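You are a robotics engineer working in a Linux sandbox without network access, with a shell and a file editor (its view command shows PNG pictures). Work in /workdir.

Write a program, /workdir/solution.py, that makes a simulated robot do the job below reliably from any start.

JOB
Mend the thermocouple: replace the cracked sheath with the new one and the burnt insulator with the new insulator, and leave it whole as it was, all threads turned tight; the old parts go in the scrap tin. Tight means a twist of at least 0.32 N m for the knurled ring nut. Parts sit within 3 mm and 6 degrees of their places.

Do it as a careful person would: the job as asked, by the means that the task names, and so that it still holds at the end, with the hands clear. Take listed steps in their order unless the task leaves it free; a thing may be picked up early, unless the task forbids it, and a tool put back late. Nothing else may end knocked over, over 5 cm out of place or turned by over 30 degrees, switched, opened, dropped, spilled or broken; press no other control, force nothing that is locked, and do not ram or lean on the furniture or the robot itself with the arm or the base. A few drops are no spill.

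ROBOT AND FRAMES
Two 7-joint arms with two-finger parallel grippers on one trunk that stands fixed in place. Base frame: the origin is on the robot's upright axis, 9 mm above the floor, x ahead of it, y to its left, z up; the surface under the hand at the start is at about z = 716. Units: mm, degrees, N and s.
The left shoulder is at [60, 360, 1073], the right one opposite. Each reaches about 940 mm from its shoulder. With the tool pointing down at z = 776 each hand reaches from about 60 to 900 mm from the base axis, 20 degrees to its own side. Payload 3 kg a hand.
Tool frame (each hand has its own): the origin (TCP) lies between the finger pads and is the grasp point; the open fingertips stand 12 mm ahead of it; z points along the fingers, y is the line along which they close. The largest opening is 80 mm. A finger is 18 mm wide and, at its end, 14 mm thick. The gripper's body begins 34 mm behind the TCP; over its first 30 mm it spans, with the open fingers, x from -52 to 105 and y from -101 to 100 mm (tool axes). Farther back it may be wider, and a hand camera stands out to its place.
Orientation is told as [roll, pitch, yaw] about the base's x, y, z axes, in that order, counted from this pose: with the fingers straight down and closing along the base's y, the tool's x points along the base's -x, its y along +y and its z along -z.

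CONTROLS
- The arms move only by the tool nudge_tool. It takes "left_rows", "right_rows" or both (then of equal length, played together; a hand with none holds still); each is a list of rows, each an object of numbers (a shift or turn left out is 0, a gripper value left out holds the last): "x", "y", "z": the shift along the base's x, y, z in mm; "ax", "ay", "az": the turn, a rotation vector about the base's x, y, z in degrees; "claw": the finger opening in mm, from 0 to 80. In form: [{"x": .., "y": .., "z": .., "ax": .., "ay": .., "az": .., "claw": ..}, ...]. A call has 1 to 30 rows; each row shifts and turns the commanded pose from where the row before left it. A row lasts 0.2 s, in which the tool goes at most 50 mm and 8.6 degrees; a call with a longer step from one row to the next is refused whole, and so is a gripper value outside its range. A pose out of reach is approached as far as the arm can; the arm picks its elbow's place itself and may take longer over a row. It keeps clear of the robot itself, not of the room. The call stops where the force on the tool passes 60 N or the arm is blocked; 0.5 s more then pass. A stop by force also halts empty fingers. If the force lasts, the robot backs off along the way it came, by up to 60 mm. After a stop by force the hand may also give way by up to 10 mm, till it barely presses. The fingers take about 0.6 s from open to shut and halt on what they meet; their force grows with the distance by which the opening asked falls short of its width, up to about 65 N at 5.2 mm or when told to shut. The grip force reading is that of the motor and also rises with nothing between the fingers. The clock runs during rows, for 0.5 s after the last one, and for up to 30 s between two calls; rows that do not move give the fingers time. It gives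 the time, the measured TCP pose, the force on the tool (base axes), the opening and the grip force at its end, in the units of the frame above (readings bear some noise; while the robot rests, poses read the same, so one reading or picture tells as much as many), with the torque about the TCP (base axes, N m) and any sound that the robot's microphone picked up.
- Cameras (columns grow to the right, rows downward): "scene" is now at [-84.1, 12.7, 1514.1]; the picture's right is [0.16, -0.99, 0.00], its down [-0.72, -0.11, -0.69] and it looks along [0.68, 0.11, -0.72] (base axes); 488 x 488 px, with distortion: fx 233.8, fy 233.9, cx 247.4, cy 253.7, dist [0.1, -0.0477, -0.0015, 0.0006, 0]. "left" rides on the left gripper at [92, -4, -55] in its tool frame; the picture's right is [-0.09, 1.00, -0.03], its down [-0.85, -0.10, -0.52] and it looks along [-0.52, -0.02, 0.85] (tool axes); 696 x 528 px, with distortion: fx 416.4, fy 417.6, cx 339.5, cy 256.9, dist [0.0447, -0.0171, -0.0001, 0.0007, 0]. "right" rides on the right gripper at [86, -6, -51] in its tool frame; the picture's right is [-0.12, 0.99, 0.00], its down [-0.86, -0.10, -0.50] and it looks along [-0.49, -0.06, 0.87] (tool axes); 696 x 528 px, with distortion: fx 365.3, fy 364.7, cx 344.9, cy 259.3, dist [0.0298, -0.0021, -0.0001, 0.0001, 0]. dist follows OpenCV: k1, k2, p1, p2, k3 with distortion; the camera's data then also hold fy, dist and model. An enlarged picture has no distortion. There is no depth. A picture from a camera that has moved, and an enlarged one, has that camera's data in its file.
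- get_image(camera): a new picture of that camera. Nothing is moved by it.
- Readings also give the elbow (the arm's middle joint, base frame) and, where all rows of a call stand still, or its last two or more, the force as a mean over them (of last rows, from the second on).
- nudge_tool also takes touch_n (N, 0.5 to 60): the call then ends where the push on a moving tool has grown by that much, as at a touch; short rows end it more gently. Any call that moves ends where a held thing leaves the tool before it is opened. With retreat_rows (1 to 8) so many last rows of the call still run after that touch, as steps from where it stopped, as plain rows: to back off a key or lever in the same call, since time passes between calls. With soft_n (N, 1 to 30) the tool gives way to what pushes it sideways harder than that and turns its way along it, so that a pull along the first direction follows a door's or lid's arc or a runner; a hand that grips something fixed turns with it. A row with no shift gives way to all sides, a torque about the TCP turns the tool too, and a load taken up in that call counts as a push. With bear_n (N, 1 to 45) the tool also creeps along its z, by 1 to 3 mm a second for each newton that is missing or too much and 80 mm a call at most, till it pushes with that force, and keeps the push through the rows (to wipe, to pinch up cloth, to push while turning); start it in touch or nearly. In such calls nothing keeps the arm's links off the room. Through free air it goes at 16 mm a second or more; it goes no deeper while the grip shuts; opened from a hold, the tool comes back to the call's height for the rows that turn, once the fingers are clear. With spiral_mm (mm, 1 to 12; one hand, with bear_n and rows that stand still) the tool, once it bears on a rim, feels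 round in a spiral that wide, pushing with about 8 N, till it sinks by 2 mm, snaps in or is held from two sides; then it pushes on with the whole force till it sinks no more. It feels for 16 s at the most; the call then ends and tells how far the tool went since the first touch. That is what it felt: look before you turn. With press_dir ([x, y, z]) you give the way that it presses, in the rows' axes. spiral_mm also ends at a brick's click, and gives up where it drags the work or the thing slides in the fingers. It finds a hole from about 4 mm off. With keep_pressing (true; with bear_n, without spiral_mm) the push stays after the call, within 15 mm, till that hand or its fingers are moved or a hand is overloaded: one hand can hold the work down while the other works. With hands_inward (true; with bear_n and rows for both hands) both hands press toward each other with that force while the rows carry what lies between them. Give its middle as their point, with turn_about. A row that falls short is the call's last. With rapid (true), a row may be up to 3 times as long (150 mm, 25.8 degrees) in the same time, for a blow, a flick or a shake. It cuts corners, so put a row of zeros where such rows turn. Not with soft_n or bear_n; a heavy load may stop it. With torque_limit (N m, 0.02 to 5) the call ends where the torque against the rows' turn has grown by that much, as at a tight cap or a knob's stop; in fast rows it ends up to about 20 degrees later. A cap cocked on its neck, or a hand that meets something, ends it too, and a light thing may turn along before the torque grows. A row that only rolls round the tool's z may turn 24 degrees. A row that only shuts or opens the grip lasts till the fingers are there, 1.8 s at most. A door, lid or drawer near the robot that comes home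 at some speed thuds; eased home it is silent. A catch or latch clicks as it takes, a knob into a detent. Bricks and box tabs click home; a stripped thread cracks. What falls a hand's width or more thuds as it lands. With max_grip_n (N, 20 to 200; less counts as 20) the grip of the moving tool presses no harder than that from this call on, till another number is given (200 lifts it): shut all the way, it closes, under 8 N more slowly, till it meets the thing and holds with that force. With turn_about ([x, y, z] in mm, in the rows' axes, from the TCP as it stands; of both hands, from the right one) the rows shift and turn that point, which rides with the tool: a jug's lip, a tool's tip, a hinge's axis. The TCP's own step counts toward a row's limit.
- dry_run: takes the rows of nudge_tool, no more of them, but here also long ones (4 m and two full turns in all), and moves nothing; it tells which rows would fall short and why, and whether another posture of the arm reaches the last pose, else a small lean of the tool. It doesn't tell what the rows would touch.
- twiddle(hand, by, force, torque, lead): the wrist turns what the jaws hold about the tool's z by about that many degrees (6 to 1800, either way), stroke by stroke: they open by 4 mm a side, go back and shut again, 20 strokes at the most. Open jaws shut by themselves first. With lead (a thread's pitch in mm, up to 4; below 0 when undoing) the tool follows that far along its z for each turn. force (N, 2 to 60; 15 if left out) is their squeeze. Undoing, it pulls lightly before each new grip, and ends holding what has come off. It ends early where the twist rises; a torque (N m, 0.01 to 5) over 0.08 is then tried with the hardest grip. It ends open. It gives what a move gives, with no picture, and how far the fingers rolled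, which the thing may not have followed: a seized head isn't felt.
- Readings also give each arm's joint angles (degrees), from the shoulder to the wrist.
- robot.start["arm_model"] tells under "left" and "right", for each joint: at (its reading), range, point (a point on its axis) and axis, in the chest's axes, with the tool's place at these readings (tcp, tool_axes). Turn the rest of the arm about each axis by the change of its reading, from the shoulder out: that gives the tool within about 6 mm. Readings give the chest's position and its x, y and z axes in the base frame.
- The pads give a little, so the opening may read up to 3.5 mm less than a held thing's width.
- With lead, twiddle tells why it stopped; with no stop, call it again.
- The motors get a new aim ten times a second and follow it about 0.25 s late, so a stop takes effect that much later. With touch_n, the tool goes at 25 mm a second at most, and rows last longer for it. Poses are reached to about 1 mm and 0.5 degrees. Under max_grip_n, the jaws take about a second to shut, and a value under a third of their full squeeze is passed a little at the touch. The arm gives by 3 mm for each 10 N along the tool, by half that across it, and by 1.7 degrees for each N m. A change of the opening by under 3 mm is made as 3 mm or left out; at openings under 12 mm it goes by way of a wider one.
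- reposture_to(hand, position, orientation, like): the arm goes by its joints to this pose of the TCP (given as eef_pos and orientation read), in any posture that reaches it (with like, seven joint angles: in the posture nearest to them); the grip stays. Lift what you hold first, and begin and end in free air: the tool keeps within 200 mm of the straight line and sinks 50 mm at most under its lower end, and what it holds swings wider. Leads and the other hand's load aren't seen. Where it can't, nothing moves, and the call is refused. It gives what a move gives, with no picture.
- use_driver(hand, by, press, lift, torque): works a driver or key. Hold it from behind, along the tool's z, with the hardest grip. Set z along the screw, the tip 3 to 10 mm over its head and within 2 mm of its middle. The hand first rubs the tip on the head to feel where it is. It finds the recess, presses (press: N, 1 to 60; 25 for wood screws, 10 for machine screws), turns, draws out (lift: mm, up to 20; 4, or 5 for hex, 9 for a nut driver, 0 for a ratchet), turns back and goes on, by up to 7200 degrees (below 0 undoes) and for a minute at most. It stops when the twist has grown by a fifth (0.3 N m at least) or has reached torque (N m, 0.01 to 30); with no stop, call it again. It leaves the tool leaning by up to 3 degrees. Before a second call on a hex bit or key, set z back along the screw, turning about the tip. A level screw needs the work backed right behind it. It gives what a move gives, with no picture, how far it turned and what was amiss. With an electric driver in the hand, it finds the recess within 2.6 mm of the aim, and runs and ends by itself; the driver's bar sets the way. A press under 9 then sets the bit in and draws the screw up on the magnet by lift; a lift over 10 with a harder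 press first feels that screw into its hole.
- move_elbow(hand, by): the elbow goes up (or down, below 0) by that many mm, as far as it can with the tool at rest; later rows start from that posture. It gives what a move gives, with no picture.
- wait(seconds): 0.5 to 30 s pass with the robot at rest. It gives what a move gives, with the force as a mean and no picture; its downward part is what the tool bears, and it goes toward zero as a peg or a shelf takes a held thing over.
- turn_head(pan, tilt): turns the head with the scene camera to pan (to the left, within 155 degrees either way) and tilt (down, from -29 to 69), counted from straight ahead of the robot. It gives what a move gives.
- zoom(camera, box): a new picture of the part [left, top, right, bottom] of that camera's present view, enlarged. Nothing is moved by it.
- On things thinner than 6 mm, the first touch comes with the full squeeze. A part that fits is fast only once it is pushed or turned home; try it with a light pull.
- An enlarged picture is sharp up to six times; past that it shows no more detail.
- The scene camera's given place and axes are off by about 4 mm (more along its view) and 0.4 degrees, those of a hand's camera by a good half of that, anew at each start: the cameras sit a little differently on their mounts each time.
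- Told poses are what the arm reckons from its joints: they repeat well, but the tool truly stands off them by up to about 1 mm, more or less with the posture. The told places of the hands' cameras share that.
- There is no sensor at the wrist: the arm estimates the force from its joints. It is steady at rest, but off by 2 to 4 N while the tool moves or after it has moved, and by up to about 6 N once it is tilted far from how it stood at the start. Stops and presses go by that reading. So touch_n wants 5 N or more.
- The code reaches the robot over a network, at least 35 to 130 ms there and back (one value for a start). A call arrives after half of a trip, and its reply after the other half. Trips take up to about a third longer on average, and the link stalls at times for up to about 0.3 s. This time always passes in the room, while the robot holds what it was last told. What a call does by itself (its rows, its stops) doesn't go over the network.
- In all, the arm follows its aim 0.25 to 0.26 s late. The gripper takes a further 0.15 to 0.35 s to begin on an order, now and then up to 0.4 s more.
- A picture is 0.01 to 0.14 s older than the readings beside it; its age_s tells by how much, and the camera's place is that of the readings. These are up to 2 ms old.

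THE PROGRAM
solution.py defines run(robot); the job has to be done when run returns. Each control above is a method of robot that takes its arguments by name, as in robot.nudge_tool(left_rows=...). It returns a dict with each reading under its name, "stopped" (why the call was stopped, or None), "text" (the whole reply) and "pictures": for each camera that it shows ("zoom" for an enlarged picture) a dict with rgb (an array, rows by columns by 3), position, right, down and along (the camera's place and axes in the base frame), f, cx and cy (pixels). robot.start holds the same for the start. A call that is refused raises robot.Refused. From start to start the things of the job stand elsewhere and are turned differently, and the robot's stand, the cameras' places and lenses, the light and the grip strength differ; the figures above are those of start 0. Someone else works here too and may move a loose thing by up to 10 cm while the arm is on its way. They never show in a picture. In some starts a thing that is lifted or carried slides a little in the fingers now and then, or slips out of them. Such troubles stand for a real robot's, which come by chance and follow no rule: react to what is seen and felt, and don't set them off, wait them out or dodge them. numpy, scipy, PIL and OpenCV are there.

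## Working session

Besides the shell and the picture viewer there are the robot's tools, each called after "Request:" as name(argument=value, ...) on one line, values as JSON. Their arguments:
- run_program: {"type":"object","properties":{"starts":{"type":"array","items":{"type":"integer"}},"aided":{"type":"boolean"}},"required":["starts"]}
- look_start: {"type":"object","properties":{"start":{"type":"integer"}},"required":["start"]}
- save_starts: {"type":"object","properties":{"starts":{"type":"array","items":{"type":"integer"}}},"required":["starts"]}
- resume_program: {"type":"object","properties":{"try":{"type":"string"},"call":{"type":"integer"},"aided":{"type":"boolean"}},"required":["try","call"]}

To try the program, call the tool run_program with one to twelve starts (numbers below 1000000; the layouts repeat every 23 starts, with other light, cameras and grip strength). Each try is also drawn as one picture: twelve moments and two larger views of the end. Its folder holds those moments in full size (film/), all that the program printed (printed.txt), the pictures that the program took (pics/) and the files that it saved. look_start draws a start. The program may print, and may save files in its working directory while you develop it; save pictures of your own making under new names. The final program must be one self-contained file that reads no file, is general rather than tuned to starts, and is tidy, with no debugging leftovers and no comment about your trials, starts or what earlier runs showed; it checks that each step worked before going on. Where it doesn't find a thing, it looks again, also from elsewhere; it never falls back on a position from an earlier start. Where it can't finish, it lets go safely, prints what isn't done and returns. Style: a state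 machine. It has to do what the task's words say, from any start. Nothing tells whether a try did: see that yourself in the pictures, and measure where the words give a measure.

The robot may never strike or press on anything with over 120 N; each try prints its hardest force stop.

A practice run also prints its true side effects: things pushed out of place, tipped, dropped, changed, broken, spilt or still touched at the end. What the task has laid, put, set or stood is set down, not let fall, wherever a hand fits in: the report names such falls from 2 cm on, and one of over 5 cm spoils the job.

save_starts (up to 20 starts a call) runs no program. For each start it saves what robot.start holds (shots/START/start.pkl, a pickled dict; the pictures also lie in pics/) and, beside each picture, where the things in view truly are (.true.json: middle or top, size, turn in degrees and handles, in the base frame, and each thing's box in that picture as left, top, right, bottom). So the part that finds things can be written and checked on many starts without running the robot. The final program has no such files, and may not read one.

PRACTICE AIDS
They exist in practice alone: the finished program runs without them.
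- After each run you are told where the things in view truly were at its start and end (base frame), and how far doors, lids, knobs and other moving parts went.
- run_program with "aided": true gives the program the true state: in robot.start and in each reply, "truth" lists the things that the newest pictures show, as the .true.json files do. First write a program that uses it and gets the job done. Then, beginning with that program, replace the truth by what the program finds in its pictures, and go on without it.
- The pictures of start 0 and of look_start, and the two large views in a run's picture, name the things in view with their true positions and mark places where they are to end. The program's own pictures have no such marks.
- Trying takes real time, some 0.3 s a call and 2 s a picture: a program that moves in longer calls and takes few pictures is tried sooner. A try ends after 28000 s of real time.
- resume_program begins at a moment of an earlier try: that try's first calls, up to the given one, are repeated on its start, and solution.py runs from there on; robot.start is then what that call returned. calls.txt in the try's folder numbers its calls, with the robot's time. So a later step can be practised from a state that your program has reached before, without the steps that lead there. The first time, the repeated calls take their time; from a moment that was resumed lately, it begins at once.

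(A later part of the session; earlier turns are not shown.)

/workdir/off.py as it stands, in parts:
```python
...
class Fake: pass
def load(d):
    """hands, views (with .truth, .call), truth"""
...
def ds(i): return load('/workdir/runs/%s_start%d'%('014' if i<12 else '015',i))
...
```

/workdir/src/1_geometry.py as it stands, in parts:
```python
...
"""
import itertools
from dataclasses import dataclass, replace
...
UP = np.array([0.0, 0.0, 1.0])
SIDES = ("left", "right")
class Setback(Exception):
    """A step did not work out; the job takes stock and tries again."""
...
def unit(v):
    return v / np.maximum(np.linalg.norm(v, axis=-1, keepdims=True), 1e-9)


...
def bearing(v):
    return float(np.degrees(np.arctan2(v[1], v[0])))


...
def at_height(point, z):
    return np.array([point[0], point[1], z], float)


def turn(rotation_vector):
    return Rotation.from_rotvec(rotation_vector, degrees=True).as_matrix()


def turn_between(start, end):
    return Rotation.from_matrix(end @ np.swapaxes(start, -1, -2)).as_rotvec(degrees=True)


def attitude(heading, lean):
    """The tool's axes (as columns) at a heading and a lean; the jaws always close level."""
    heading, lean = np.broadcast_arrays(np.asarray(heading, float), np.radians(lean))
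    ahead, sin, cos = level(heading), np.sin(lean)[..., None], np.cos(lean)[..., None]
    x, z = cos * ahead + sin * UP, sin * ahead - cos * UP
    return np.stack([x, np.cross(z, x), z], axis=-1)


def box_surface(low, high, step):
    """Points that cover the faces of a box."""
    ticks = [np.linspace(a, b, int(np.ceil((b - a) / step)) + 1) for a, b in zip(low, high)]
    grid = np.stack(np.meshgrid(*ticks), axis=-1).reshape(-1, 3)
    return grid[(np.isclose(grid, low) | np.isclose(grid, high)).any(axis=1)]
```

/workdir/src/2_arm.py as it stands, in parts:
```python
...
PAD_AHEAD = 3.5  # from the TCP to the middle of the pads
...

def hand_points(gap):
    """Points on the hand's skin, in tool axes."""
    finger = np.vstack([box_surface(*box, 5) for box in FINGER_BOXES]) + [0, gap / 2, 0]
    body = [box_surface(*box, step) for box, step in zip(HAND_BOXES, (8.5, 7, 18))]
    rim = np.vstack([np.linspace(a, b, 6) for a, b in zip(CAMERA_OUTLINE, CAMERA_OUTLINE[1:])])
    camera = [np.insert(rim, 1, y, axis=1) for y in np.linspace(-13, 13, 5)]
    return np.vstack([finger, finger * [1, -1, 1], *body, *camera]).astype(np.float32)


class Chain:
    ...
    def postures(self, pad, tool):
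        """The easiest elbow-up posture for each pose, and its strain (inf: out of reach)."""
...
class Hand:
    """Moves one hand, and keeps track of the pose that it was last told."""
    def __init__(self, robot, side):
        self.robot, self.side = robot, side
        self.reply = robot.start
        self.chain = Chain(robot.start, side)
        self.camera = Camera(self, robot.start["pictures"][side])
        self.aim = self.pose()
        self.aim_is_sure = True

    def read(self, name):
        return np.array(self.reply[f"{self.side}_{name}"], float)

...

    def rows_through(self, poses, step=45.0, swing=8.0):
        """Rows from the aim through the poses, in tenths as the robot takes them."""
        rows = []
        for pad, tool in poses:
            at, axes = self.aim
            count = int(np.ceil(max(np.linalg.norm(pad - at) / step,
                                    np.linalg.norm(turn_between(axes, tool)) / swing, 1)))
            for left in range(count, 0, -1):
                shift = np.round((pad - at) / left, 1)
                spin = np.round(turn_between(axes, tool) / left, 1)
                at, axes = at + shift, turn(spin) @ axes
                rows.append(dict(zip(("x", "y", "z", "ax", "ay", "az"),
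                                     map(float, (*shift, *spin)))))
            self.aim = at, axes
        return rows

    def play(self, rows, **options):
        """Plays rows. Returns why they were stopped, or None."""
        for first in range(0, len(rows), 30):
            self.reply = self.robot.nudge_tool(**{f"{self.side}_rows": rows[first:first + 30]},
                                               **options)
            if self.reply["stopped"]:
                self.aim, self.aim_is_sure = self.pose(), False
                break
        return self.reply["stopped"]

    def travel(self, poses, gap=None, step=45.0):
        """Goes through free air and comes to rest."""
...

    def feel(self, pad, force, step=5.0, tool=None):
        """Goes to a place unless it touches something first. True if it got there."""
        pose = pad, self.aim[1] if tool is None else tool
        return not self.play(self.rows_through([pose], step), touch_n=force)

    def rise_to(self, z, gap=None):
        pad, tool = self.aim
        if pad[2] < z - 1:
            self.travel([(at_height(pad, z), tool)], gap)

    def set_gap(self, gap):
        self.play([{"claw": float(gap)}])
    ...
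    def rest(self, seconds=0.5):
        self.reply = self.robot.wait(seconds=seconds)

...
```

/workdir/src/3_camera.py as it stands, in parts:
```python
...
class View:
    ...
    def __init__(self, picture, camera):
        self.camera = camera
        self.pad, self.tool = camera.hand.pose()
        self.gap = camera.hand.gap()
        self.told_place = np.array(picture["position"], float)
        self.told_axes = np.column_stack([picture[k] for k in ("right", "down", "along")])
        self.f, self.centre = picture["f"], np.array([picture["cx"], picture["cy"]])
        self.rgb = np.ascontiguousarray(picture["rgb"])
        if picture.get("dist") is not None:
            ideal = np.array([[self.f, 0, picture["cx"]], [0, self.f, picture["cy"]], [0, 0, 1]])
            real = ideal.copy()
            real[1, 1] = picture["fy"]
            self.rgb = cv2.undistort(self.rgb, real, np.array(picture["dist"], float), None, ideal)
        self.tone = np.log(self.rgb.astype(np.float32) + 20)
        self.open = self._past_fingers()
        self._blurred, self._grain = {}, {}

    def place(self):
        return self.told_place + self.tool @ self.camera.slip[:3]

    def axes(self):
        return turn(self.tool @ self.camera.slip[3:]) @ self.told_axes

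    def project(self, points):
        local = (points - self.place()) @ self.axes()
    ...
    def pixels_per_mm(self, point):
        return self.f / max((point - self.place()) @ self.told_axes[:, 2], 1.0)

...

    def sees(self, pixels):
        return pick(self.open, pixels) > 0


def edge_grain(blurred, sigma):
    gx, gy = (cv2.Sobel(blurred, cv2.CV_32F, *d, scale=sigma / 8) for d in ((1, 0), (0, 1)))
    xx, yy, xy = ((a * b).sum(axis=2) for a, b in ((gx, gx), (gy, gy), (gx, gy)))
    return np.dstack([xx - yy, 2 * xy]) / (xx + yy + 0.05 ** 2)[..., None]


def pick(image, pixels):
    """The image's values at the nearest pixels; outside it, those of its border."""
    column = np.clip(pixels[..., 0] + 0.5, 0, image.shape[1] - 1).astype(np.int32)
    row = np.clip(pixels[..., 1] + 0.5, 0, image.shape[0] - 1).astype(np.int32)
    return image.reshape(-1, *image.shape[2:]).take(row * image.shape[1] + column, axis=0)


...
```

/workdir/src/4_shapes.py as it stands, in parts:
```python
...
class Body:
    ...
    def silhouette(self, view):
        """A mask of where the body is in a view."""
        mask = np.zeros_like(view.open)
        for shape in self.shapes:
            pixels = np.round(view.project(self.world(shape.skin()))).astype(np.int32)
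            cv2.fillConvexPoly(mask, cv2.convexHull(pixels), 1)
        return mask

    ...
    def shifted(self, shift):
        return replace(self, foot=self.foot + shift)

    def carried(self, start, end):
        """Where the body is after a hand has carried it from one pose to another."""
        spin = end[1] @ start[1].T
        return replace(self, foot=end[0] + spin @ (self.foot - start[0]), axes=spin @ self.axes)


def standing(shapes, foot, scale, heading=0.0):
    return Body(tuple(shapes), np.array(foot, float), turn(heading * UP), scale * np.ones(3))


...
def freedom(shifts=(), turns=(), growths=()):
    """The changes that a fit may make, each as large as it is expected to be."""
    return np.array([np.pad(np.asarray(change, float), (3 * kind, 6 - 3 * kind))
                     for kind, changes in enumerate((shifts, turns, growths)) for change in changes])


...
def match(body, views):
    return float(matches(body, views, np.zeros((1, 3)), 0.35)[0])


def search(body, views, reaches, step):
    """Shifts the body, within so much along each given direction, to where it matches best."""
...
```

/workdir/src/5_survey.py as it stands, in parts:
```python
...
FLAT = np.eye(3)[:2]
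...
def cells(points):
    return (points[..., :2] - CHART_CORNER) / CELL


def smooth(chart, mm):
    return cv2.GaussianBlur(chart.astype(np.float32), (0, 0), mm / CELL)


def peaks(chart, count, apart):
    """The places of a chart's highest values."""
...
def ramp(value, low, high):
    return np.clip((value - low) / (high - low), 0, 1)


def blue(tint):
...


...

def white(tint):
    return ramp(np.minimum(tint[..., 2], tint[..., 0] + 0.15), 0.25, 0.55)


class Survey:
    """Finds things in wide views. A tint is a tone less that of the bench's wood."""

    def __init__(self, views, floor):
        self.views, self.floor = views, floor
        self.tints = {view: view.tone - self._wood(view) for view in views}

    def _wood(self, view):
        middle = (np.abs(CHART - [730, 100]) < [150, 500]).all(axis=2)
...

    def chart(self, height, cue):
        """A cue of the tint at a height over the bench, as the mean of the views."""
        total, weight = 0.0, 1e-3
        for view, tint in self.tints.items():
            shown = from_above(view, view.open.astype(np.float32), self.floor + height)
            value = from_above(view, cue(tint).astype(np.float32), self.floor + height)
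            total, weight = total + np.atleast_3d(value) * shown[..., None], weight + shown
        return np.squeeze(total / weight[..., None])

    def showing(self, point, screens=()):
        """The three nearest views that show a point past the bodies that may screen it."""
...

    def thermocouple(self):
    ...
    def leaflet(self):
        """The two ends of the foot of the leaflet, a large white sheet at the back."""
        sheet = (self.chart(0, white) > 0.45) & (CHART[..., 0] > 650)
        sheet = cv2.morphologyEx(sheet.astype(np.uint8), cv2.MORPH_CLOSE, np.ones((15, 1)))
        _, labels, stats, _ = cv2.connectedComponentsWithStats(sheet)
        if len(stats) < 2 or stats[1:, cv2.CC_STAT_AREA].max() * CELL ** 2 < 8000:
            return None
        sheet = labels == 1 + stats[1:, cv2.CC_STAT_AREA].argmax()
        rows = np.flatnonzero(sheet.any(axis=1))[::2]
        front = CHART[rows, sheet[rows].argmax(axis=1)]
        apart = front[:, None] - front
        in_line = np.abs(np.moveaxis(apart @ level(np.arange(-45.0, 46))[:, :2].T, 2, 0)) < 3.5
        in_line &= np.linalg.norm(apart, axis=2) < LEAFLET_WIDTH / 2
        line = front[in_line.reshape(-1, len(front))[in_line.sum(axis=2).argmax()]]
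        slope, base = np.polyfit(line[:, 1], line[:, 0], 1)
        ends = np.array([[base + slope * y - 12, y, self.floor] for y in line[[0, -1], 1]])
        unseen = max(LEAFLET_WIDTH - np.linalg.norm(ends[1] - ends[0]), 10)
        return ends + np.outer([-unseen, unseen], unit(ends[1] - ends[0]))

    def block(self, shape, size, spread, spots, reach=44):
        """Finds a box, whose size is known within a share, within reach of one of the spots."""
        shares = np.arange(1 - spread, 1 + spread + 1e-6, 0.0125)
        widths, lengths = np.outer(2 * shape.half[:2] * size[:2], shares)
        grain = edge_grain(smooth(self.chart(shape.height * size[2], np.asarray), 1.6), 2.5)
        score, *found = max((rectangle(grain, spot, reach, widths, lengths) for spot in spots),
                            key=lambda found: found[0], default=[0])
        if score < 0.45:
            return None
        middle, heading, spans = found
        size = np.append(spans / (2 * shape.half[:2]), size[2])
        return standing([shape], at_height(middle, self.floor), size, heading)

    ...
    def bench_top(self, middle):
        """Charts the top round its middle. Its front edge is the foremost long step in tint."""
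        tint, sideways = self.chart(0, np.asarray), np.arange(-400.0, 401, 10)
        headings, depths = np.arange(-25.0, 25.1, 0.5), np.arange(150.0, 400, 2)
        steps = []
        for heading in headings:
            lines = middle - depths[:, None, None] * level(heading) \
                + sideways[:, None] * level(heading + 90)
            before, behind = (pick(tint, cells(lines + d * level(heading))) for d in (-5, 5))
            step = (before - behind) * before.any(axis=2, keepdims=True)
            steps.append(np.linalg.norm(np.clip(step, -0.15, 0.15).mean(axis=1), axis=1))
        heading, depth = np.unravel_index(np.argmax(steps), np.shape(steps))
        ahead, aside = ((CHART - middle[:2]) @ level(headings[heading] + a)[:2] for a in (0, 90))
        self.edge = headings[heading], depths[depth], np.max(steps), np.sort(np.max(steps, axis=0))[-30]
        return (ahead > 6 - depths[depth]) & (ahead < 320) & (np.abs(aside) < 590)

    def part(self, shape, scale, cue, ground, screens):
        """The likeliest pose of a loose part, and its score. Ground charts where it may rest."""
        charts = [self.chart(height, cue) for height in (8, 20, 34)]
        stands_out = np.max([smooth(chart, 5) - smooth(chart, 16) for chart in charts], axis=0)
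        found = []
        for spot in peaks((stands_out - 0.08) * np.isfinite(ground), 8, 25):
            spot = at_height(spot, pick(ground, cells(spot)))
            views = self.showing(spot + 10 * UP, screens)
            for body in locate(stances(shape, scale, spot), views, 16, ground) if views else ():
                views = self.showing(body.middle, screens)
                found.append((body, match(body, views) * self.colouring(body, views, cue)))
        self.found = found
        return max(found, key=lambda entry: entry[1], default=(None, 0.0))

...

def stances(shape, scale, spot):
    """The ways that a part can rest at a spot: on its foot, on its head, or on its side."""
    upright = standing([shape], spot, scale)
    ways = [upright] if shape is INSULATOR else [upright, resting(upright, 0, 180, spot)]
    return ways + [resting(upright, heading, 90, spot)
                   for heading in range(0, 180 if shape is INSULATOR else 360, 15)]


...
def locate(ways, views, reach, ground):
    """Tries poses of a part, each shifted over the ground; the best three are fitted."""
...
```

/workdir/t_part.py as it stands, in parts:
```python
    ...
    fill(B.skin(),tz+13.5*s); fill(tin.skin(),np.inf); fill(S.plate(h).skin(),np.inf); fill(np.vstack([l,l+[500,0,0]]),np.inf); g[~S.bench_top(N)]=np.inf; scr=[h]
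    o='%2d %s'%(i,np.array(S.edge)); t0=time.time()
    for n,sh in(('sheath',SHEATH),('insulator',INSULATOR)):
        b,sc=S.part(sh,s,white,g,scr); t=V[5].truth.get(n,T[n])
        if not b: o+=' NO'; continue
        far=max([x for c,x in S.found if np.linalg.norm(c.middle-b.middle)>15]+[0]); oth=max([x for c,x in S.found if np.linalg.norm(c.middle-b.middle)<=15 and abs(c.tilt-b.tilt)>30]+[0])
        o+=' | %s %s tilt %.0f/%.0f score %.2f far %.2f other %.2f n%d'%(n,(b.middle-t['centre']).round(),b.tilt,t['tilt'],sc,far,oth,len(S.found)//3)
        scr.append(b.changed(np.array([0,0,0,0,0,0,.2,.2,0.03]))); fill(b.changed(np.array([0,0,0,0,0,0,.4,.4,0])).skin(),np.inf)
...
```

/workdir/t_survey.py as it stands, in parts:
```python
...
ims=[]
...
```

View /workdir/v/t.jpg

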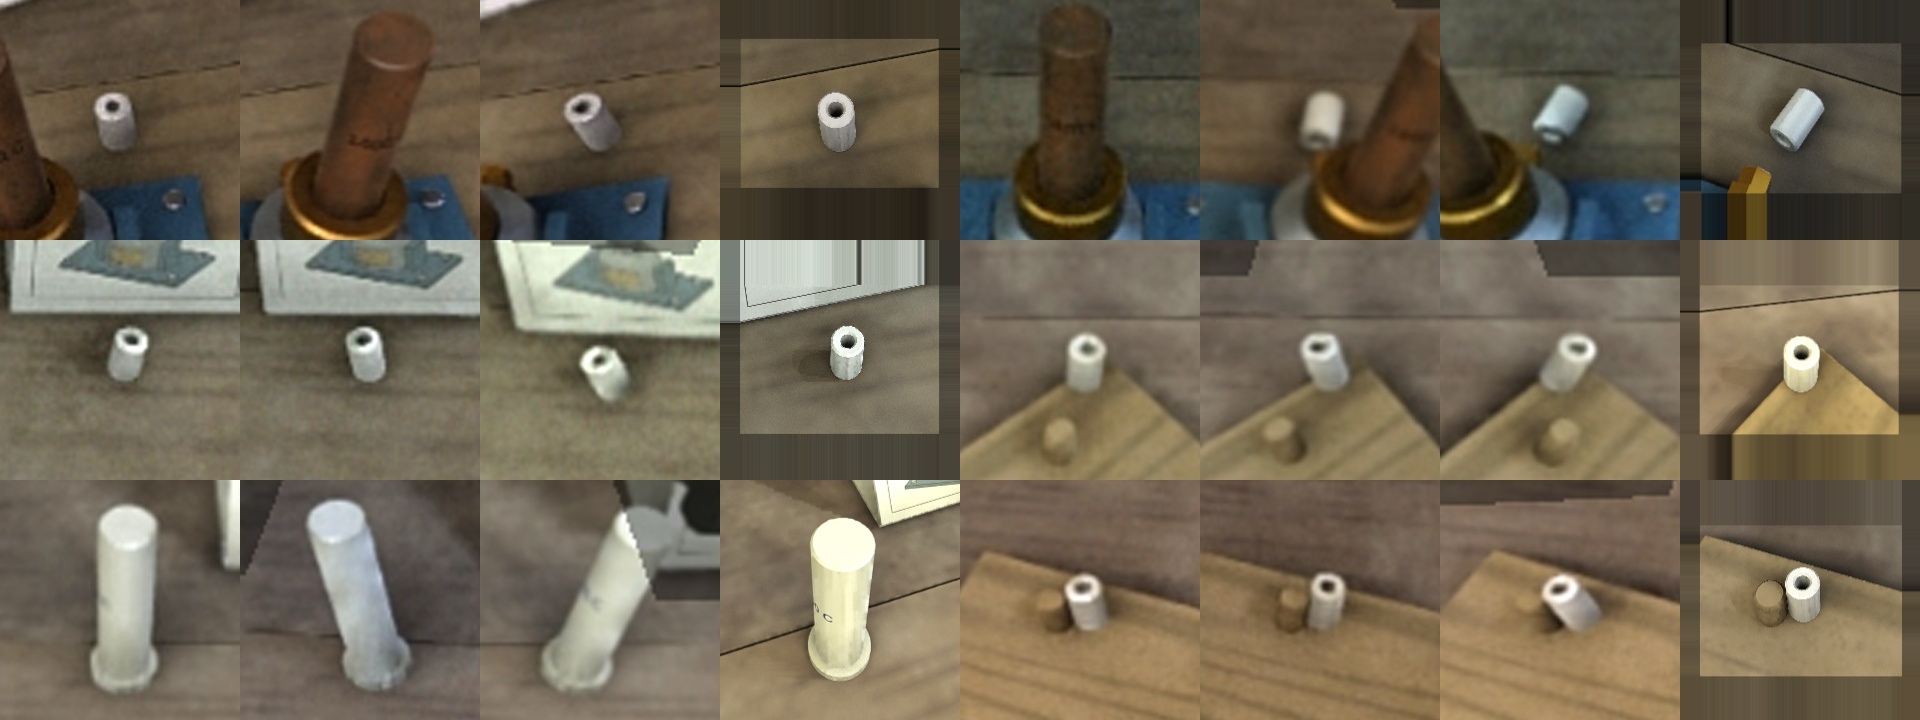

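```bash
cd /workdir && python - <<'EOF'
s=open('src/5_survey.py').read()
s=s.replace('''def white(tint):
    return ramp(np.minimum(tint[..., 2], tint[..., 0] + 0.15), 0.25, 0.55)
''','''def white(tint):
    return ramp(np.minimum(tint[..., 2], tint[..., 0] + 0.2), 0.15, 0.4)
''')
s=s.replace('''    def chart(self, height, cue):
        """A cue of the tint at a height over the bench, as the mean of the views."""
        total, weight = 0.0, 1e-3
        for view, tint in self.tints.items():''','''    def chart(self, height, cue=np.asarray, tints=None):
        """A cue of the tint at a height over the bench, as the mean of the views."""
        total, weight = 0.0, 1e-3
        for view, tint in (tints or self.tints).items():''')
s=s.replace("self.chart(0, np.asarray)","self.chart(0)").replace("size[2], np.asarray)","size[2])")
s=s.replace("sheet = (self.chart(0, white) > 0.45)","sheet = (self.chart(0, lambda tint: white(tint - 0.12)) > 0.45)")
a=s.index('    def part(self'); b=s.index('def stances')
s=s[:a]+'''    def parts(self, shape, scale, cue, ground, screens):
        """Poses that a loose part may have, the likeliest first. Ground: where it may rest."""
        cues = {view: cue(view.contrast()) for view in self.views}
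        charts = [self.chart(height, tints=cues) for height in (8, 20, 34)]
        stands_out = np.max([smooth(chart, 5) - smooth(chart, 16) for chart in charts], axis=0)
        found = []
        for spot in peaks((stands_out - 0.1) * np.isfinite(ground), 10, 25):
            spot = at_height(spot, pick(ground, cells(spot)))
            views = self.showing(spot + 10 * UP, screens)
            for body in locate(stances(shape, scale, spot), views, 16, ground) if views else ():
                views = self.showing(body.middle, screens)
                found.append((body, match(body, views) * colouring(body, views, cues)))
        return sorted(found, key=lambda entry: -entry[1])


def colouring(body, views, cues):
    """How much more of a cue the views show on a body than just round it."""
    total = 0.0
    for view in views:
        inside = body.silhouette(view)
        rim = np.ones((2 * int(8 * view.pixels_per_mm(body.middle)) + 1,) * 2)
        total += cv2.mean(cues[view], inside)[0]
        total -= cv2.mean(cues[view], cv2.dilate(inside, rim) - inside)[0]
    return total / max(len(views), 1)


'''+s[b:]
open('src/5_survey.py','w').write(s)
s=open('src/3_camera.py').read()
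s=s.replace('''    def sees(self''','''    def contrast(self):
        """The tone less that of its surroundings."""
        small = cv2.resize(self.rgb, None, fx=1 / 6, fy=1 / 6, interpolation=cv2.INTER_AREA)
        small = cv2.medianBlur(small, 2 * int(min(self.f / 50, 40)) + 1)
        return self.tone - tone_of(cv2.resize(small, self.open.shape[::-1]))

    def sees(self''')
s=s.replace("self.tone = np.log(self.rgb.astype(np.float32) + 20)","self.tone = tone_of(self.rgb)")
s=s.replace('''def edge_grain(''','''def tone_of(rgb):
    return np.log(rgb.astype(np.float32) + 20)


def edge_grain(''')
open('src/3_camera.py','w').write(s)
s=open('/workdir/t_part.py').read()
s=s.replace("b,sc=S.part(sh,s,white,g,scr)","S.found=S.parts(sh,s,white,g,scr); b,sc=S.found[0]").replace("'%2d %s'%(i,np.array(S.edge))","'%2d'%i")
s=s.replace("far=max([x for c,x in S.found if np.linalg.norm(c.middle-b.middle)>15]+[0])","fb,far=next((c,x) for c,x in S.found if np.linalg.norm(c.middle-b.middle)>15)")
s=s.replace("score %.2f far %.2f other %.2f n%d'","score %.2f (%.2f) far %.2f (%.2f) other %.2f n%d'").replace("sc,far,oth","sc,match(b,S.showing(b.middle,scr)),far,match(fb,S.showing(fb.middle,scr)),oth")
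open('/workdir/t_part.py','w').write(s)
EOF
./par t_part.py
```

```text
 0 | sheath [-2. -0.  4.] tilt 0/0 score 0.37 (0.59) far 0.13 (0.24) other 0.25 n10 | insulator [-2.  1.  3.] tilt 0/0 score 0.43 (0.66) far 0.14 (0.30) other 0.07 n10 5.1s
 1 | sheath [-0.  1.  0.] tilt 0/0 score 0.54 (0.65) far 0.16 (0.33) other 0.34 n10 | insulator [1. 2. 2.] tilt 0/0 score 0.53 (0.71) far 0.11 (0.27) other 0.17 n10 5.4s
 2 | sheath [ 2. -2.  2.] tilt 0/0 score 0.40 (0.53) far 0.14 (0.36) other 0.22 n10 | insulator [ 2. -2.  1.] tilt 0/0 score 0.36 (0.60) far 0.15 (0.31) other 0.10 n10 5.2s
 3 | sheath [ 2.  0. -0.] tilt 0/0 score 0.51 (0.65) far 0.13 (0.33) other 0.32 n10 | insulator [ 3. -0. -1.] tilt 0/0 score 0.47 (0.71) far 0.14 (0.32) other 0.12 n10 5.1s
 4 | sheath [1. 1. 0.] tilt 0/0 score 0.49 (0.61) far 0.18 (0.35) other 0.30 n10 | insulator [2. 0. 2.] tilt 0/0 score 0.47 (0.65) far 0.15 (0.29) other 0.18 n10 5.0s
 5 | sheath [-3.  1.  3.] tilt 90/92 score 0.40 (0.58) far 0.09 (0.30) other 0.00 n10 | insulator [-2.  2.  1.] tilt 0/0 score 0.26 (0.51) far 0.12 (0.22) other 0.10 n10 4.3s
 6 | sheath [-2. -1.  1.] tilt 0/0 score 0.38 (0.52) far 0.16 (0.29) other 0.26 n10 | insulator [ 1. -1.  0.] tilt 0/0 score 0.42 (0.58) far 0.15 (0.44) other 0.17 n10 5.1s
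 7 | sheath [-2. -3. -0.] tilt 0/0 score 0.40 (0.52) far 0.13 (0.26) other 0.24 n10 | insulator [-4. -5.  1.] tilt 0/0 score 0.43 (0.57) far 0.15 (0.35) other 0.17 n10 5.1s
 8 | sheath [ 5. -1.  0.] tilt 0/0 score 0.32 (0.48) far 0.17 (0.29) other 0.19 n10 | insulator [ 4. -1.  1.] tilt 0/0 score 0.40 (0.59) far 0.11 (0.27) other 0.15 n10 5.3s
 9 | sheath [ 2. -3.  2.] tilt 0/0 score 0.39 (0.52) far 0.15 (0.31) other 0.18 n10 | insulator [ 2. -3.  2.] tilt 0/0 score 0.22 (0.48) far 0.07 (0.25) other 0.11 n10 5.3s
10 | sheath [ 1. -2.  2.] tilt 0/0 score 0.46 (0.59) far 0.09 (0.24) other 0.28 n10 | insulator [-4. -4. -1.] tilt 0/0 score 0.36 (0.52) far 0.10 (0.23) other 0.14 n10 5.4s
11 | sheath [ 0. -2. -0.] tilt 0/0 score 0.46 (0.58) far 0.16 (0.28) other 0.26 n10 | insulator [ 3. -2. -1.] tilt 0/0 score 0.50 (0.68) far 0.07 (0.20) other 0.17 n10 5.6s
12 | sheath [-4. -2.  2.] tilt 0/0 score 0.38 (0.57) far 0.23 (0.34) other 0.28 n10 | insulator [-2. -3. -0.] tilt 0/0 score 0.38 (0.63) far 0.13 (0.30) other 0.13 n10 5.5s
13 | sheath [ 0. -2.  4.] tilt 0/0 score 0.53 (0.66) far 0.13 (0.28) other 0.29 n10 | insulator [ 2. -2.  2.] tilt 0/0 score 0.46 (0.62) far 0.11 (0.26) other 0.16 n10 4.3s
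14 | sheath [-2. -2.  3.] tilt 0/0 score 0.57 (0.67) far 0.12 (0.25) other 0.25 n10 | insulator [-1. -2.  1.] tilt 0/0 score 0.52 (0.69) far 0.08 (0.21) other 0.15 n10 5.3s
15 | sheath [ 1. -1.  4.] tilt 0/0 score 0.50 (0.66) far 0.12 (0.31) other 0.26 n10 | insulator [ 3. -2.  1.] tilt 0/0 score 0.37 (0.58) far 0.13 (0.29) other 0.13 n10 5.4s
16 | sheath [ 0. -3.  1.] tilt 0/0 score 0.50 (0.69) far 0.20 (0.35) other 0.27 n10 | insulator [ 0. -2.  2.] tilt 0/0 score 0.46 (0.79) far 0.13 (0.28) other 0.00 n10 5.3s
17 | sheath [ 1. -2.  0.] tilt 0/0 score 0.49 (0.65) far 0.18 (0.30) other 0.30 n10 | insulator [ 2. -1. -1.] tilt 0/0 score 0.45 (0.69) far 0.14 (0.29) other 0.15 n10 5.1s
18 | sheath [-4.  1.  2.] tilt 0/0 score 0.44 (0.60) far 0.14 (0.25) other 0.24 n10 | insulator [-2. -2. -1.] tilt 0/0 score 0.53 (0.75) far 0.13 (0.33) other 0.15 n10 5.1s
19 | sheath [ 0. -1.  0.] tilt 0/0 score 0.50 (0.62) far 0.16 (0.28) other 0.21 n10 | insulator [ 0. -0.  0.] tilt 90/90 score 0.28 (0.42) far 0.13 (0.29) other 0.00 n10 5.3s
20 | sheath [-0. -2. -1.] tilt 0/0 score 0.56 (0.67) far 0.19 (0.35) other 0.29 n10 | insulator [-0. -3. -2.] tilt 0/0 score 0.27 (0.50) far 0.13 (0.22) other 0.00 n10 5.2s
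21 | sheath [-4.  1.  3.] tilt 0/0 score 0.34 (0.49) far 0.10 (0.26) other 0.13 n10 | insulator [-4.  2.  2.] tilt 0/0 score 0.53 (0.78) far 0.12 (0.27) other 0.09 n10 5.6s
22 | sheath [-2.  0.  4.] tilt 0/0 score 0.57 (0.69) far 0.15 (0.35) other 0.33 n10 | insulator [-1. -0.  1.] tilt 0/0 score 0.28 (0.49) far 0.12 (0.26) other 0.12 n10 5.3s
```

```bash
cd /workdir
cat > /tmp/a.py <<'EOF'
from off import *
rows=[]
for i in range(43):
    R=Fake(); R.start=pickle.load(open(f'shots/{i}/start.pkl','rb'))
    for s in SIDES:
        h=Hand(R,s); c=h.camera; r=c.axes.T@(-c.place); px=c.centre+c.f*r[:2]/r[2]
        e=c.axes@[0,(528-c.centre[1])/c.f,1]
        rows.append([c.f,*c.place,*px,np.degrees(np.arctan2(-c.axes[0,2],c.axes[2,2])),c.place[2]-c.place[0]*e[2]/e[0]])
rows=np.array(rows); print('f x y z  px py  look  z_at_edge'); print(np.percentile(rows,[0,10,25,50,75,90,100],axis=0))
t=time.time(); n=240; q,st=h.chain.postures(np.tile([750,-100,800.],(n,1)),attitude(np.arange(n)%24*15.,np.arange(n)//24*12.-18)); print(time.time()-t); np.set_printoptions(precision=1); print(bearing([690,260])); print(st.reshape(-1,24))
print(h.chain.low,h.chain.high)
EOF
./py /tmp/a.py
```

```text
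f x y z  px py  look  z_at_edge
[[327.2   81.3   -6.15 -59.   299.88 371.24  29.6  -36.13]
 [337.    83.71  -5.27 -58.25 326.29 391.76  30.25 -31.85]
 [351.3   85.85  -3.68 -56.95 339.83 408.16  31.58 -26.9 ]
 [371.35  88.95  -0.72 -55.18 358.62 427.12  34.48 -21.94]
 [398.7   91.6    1.56 -54.   376.8  446.97  36.69 -17.77]
 [410.35  92.81   3.78 -52.85 392.96 465.44  37.78 -13.95]
 [432.3   94.01   6.   -52.3  410.73 504.76  39.22  -5.4 ]]
0.18735456466674805
20.646990824970366
[[1.5 4.3 3.6 2.3 3.1 3.9 1.1 0.3 0.  0.  0.  0.  0.  0.  0.  0.  0.  0.  0.  0.  0.  0.  0.  0.3]
 [0.  0.  0.  0.4 1.9 2.  0.5 0.1 0.  0.  0.  0.  0.  0.  0.  0.  0.  0.  0.  0.  0.  0.  0.  0. ]
 [0.  0.  0.1 0.4 2.2 0.7 0.1 0.  0.  0.  0.  0.  0.  0.  0.  0.  0.  0.  0.  0.  0.  0.  0.  0. ]
 [0.  0.  0.1 0.4 1.  0.1 0.  0.  0.  0.  0.  0.3 1.5 4.3 3.6 1.1 0.2 0.  0.  0.  0.  0.  0.  0. ]
 [0.  0.3 0.5 0.5 0.  0.  0.  0.  0.  0.2 inf inf inf inf inf inf inf inf 0.  0.  0.  0.  0.  0. ]
 [0.2 1.  0.7 0.  0.  0.  0.  0.  0.  inf inf inf inf inf inf inf inf inf inf 0.  0.  0.  0.  0. ]
 [0.  1.  0.5 0.  0.  0.  0.  0.  0.9 inf inf inf inf inf inf inf inf inf inf 0.1 0.  0.  0.  0. ]
 [0.  inf inf 0.  0.  0.  0.  0.  inf inf inf inf inf inf inf inf inf inf inf 3.  0.  0.  0.  0. ]
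 [0.2 inf 2.8 0.1 0.  0.  0.  0.  inf inf inf inf inf inf inf inf inf inf inf inf 0.  0.  0.  0. ]
 [0.2 2.5 1.8 0.1 0.  0.  0.  1.6 inf inf inf inf inf inf inf inf inf inf inf inf 0.2 0.  0.  0. ]]
[-164.  -99. -164.    6. -164.  -33. -209.] [164.  99. 164. 174. 164. 179. 119.]
```

```bash
cd /workdir && python - <<'EOF'
s=open('src/2_arm.py').read()
a=s.index('    def rows_through'); b=s.index('    def play(')
s=s[:a]+'''    def rows_through(self, poses, step=45.0, swing=8.0):
        """Rows from the aim through the poses, in tenths as the robot takes them."""
        rows = []
        for pad, tool in poses:
            count = int(np.ceil(max(np.linalg.norm(pad - self.aim[0]) / step,
                                    np.linalg.norm(turn_between(self.aim[1], tool)) / swing, 1)))
            for left in range(count, 0, -1):
                at, axes = self.aim
                spin = np.round(turn_between(axes, tool) / left, 1)
                swung = PAD_AHEAD * (turn(spin) @ axes - axes)[:, 2]
                shift = np.round((pad - at) / left - swung, 1)
                self.aim = at + shift + swung, turn(spin) @ axes
                rows.append(dict(zip(("x", "y", "z", "ax", "ay", "az"),
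                                     map(float, (*shift, *spin)))))
        return rows

'''+s[b:]
s=s.replace('''def hand_points(gap):
    """Points on the hand's skin, in tool axes."""
    finger = np.vstack([box_surface(*box, 5) for box in FINGER_BOXES]) + [0, gap / 2, 0]
''','''def hand_points(*gaps):
    """Points on the hand's skin, in tool axes, with the fingers at each of the gaps."""
    finger = np.vstack([box_surface(*box, 5) + [0, gap / 2, 0]
                        for box in FINGER_BOXES for gap in gaps])
''')
s=s.replace('''    def rise_to(self, z, gap=None):
        pad, tool = self.aim
        if pad[2] < z - 1:
            self.travel([(at_height(pad, z), tool)], gap)

''','''    def shift(self, by, step=45.0):
        self.travel([(self.aim[0] + by, self.aim[1])], step=step)

''')
s=s.replace('''    def feel(self, pad, force, step=5.0, tool=None):
        """Goes to a place unless it touches something first. True if it got there."""
        pose = pad, self.aim[1] if tool is None else tool
        return not self.play(self.rows_through([pose], step), touch_n=force)
''','''    def feel(self, pad, force, step=5.0):
        """Goes to a place unless it touches something first. True if it got there."""
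        start, tool = self.aim
        touched = self.play(self.rows_through([(pad, tool)], step), touch_n=force)
        if touched:
            way = unit(pad - start)
            self.aim = start + way * ((self.pose()[0] - start) @ way), tool
        return not touched
''')
s=s.replace('''        self.aim_is_sure = True

    def read''','''        self.aim_is_sure = True
        self.load, self.load_pose = None, None

    def read''')
s=s.replace('''    def rows_through''','''    def posture(self):
        return self.read("joint angles")

    def holds(self, part):
        """Notes that the hand has this part, which is now where its body says."""
        self.load, self.load_pose, part.where = part, self.pose(), Where.HELD

    def load_at(self, pose):
        return self.load.body.carried(self.load_pose, pose)

    def skin(self, *gaps):
        """Points on the hand and on what it holds, in tool axes."""
        points = hand_points(self.gap(), *gaps)
        if self.load:
            points = np.vstack([points, self.load_at((np.zeros(3), np.eye(3))).skin()[::5]])
        return points.astype(np.float32)

    def rows_through''')
open('src/2_arm.py','w').write(s)
s=open('src/3_camera.py').read()
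s=s.replace('''        self._blurred, self._grain = {}, {}
''','''        self._blurred, self._grain = {}, {}

    def without(self, body):
        """The same view, with a body that is in the way left out."""
        other = copy.copy(self)
        rim = np.ones((2 * int(1.5 * self.pixels_per_mm(body.middle)) + 3,) * 2)
        other.open, other._grain = self.open & ~cv2.dilate(body.silhouette(self), rim), {}
        return other
''')
open('src/3_camera.py','w').write(s)
s=open('src/1_geometry.py').read()
s=s.replace("import itertools","import copy\nimport itertools")
open('src/1_geometry.py','w').write(s)
s=open('src/5_survey.py').read()
import re
s=re.sub(r"        self.edge = .*\n","",s)
s=s.replace('''class Survey''','''def black(tint):
    return ramp(-tint.max(axis=-1), 0.1, 0.3)


def brown(tint):
    return ramp(-blue(tint), 0.04, 0.16)


def brass(tint):
    return ramp(-blue(tint), 0.25, 0.5)


class Survey''')
s+='''

def calibrate(head, views):
    """Finds the thermocouple and the cameras' slips that bring close views of it into accord."""
    cameras = list(dict.fromkeys(view.camera for view in views))
    expected = [1e3, 1e3, 1e3, 0.05] + [1.6, 1.6, 2.0, 0.22, 0.22, 0.22] * len(cameras)
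    rows, values = [np.diag(1 / np.array(expected))], [np.zeros(len(expected))]
    for view in views:
        seen, _ = search(head, [view], 10 * view.axes().T[:2], 1.0)
        seen = fit(seen, [view], freedom(5 * np.eye(3), 0.3 * FLAT))
        if match(seen, [view]) < 0.4:
            continue
        sight, first = seen.middle - view.place(), 4 + 6 * cameras.index(view.camera)
        row = np.zeros((3, len(expected)))
        row[:, :3], row[:, 3] = np.eye(3), -sight
        row[:, first:first + 6] = np.hstack([-view.tool, np.radians(np.cross(sight, view.tool.T).T)])
        weight = 2 * np.eye(3) - 1.3 * np.outer(unit(sight), unit(sight))
        rows.append(weight @ row)
        values.append(weight @ (seen.middle - head.middle))
    if len(rows) < 4:
        raise Setback("the thermocouple is not clear in the close views")
    found = np.linalg.lstsq(np.vstack(rows), np.hstack(values), rcond=None)[0]
    for camera, slip in zip(cameras, found[4:].reshape(-1, 6)):
        camera.slip = camera.slip + slip
    grown = replace(head, size=head.size * (1 + found[3]))
    return grown.shifted(head.middle + found[:3] - grown.middle)
'''
open('src/5_survey.py','w').write(s)
EOF
cat > /tmp/a.py <<'EOF'
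from off import *
for i in range(int(sys.argv[1]),23,2):
    H,V,T=ds(i); Z=V[6:-2]
    tz=T['scrap tin']['foot_top_z'][0]; N=at_height(T['knurled ring nut']['centre'],tz); s=T['peg board']['size'][0]/189
    b=calibrate(Survey(V[:6],720).thermocouple(),Z)
    v=V[-1]; t=T['insulator']; p=standing([INSULATOR],at_height(t['centre'],t['foot_top_z'][0]),b.size[0]); p2=fit(search(p,[v],6*FLAT,.7)[0],[v],freedom(3*np.eye(3)))
    print(i,b.foot-N,'%.3f top %.1f'%(b.size[0]-s,b.foot[2]+b.height-T['cracked sheath']['foot_top_z'][1]),Z[0].camera.slip,'%.2f'%(match(b,Z)),v.camera is Z[0].camera,p2.foot-p.foot,'%.2f'%match(p2,[v]))
EOF
./par /tmp/a.py
```

```text
0 [-2.07 -0.36  1.61] 0.002 top 1.7 [ 0.3  -0.81  0.4   0.11  0.02  0.05] 0.65 True [-2.54 -0.67  1.86] 0.80
1 [ 0.45  0.24 -0.73] 0.014 top 0.9 [-0.82 -2.31 -0.22  0.16 -0.07  0.1 ] 0.69 False [ 2.74  2.05 -1.2 ] 0.78
2 [-0.34 -0.43  1.  ] -0.010 top -0.1 [ 0.87  1.25  1.19 -0.09  0.1  -0.04] 0.64 True [-1.39 -0.57  1.68] 0.83
3 [-0.44 -0.13  1.74] -0.013 top -0.5 [ 1.34 -0.49  1.15  0.05  0.14  0.02] 0.71 True [ 0.3  -0.26  1.58] 0.76
4 [-0.32 -0.47  0.22] -0.003 top -0.3 [ 0.64 -0.59  1.04  0.04  0.08  0.02] 0.66 False [ 3.03 -0.31  0.36] 0.74
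5 [-0.18 -0.23 -0.03] 0.004 top 0.6 [-0.29 -1.04 -0.08  0.09 -0.03  0.06] 0.67 True [-0.76 -0.03  0.78] 0.78
6 [-0.33 -0.26  1.94] -0.017 top -0.6 [ 0.72 -0.09  0.75  0.01  0.07  0.01] 0.66 True [-0.01  0.5   2.87] 0.79
7 [-0.57  0.7  -0.26] 0.003 top -0.3 [-1.78  1.79 -0.71 -0.15 -0.16 -0.08] 0.66 True [-2.08  0.72  0.88] 0.75
8 [ 0.88  1.69 -0.18] 0.009 top 0.1 [ 0.19 -1.34  0.51  0.12  0.04  0.07] 0.66 False [ 4.93 -2.3  -2.01] 0.74
9 [-0.43 -0.54  1.66] -0.007 top 0.3 [ 1.61  2.16  1.61 -0.15  0.16 -0.09] 0.68 True [-0.84 -0.07  2.6 ] 0.81
10 [-0.32 -0.24  0.71] -0.009 top -0.9 [-1.46  1.29 -0.96 -0.11 -0.16 -0.06] 0.67 True [-0.98 -0.74  0.94] 0.75
11 [ 0.06 -0.07  1.69] -0.018 top -0.9 [ 1.26  0.82  0.54 -0.08  0.12 -0.03] 0.67 True [ 0.3  -0.16  1.34] 0.78
12 [ 0.38 -0.16  1.43] -0.000 top 0.4 [-0.34 -0.35 -0.26  0.05 -0.03  0.03] 0.69 False [-2.38 -0.06  1.25] 0.74
13 [ 0.49 -0.92  1.43] -0.003 top 1.2 [ 1.01  0.97  0.99 -0.06  0.1  -0.04] 0.69 True [-1.14  0.03  2.62] 0.76
14 [-0.59 -0.31  1.56] -0.011 top -1.0 [-0.65  0.52 -0.55 -0.07 -0.07 -0.04] 0.65 False [-2.44 -0.17  3.46] 0.81
15 [ 0.97  0.02 -0.51] -0.001 top -0.6 [ 1.82  2.08  1.78 -0.15  0.19 -0.09] 0.67 True [-1.02 -0.54  0.67] 0.79
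16 [ 0.05 -1.06 -0.52] -0.000 top -0.8 [ 0.76  1.05  0.57 -0.1   0.08 -0.04] 0.70 True [-0.67 -0.97  0.32] 0.81
17 [-0.81  0.77  2.08] -0.014 top -0.8 [ 0.88  0.28  0.54 -0.01  0.09 -0.01] 0.69 True [0.01 1.02 2.4 ] 0.78
18 [ 0.8  -0.17  1.31] -0.011 top -0.7 [-0.59  0.63 -0.52 -0.05 -0.05 -0.03] 0.65 True [-0.14  0.06  1.52] 0.77
19 [-0.15  0.21  0.12] -0.003 top -0.1 [ 0.13 -0.98  0.26  0.06  0.01  0.04] 0.68 True [-0.13 -3.61  2.23] 0.25
20 [ 0.41 -0.2   1.52] -0.019 top -1.7 [ 0.15  0.7   0.02 -0.07  0.01 -0.04] 0.66 True [ 1.4  -0.73  1.  ] 0.76
21 [ 0.11 -0.34  1.12] -0.012 top -0.8 [ 1.28  0.74  0.93 -0.08  0.13 -0.02] 0.66 False [-4.06  3.2   4.11] 0.78
22 [ 0.31  0.33 -0.82] -0.002 top -1.5 [ 1.03 -0.77  0.67  0.03  0.1   0.02] 0.65 False [-3.36  2.11  6.62] 0.79
```

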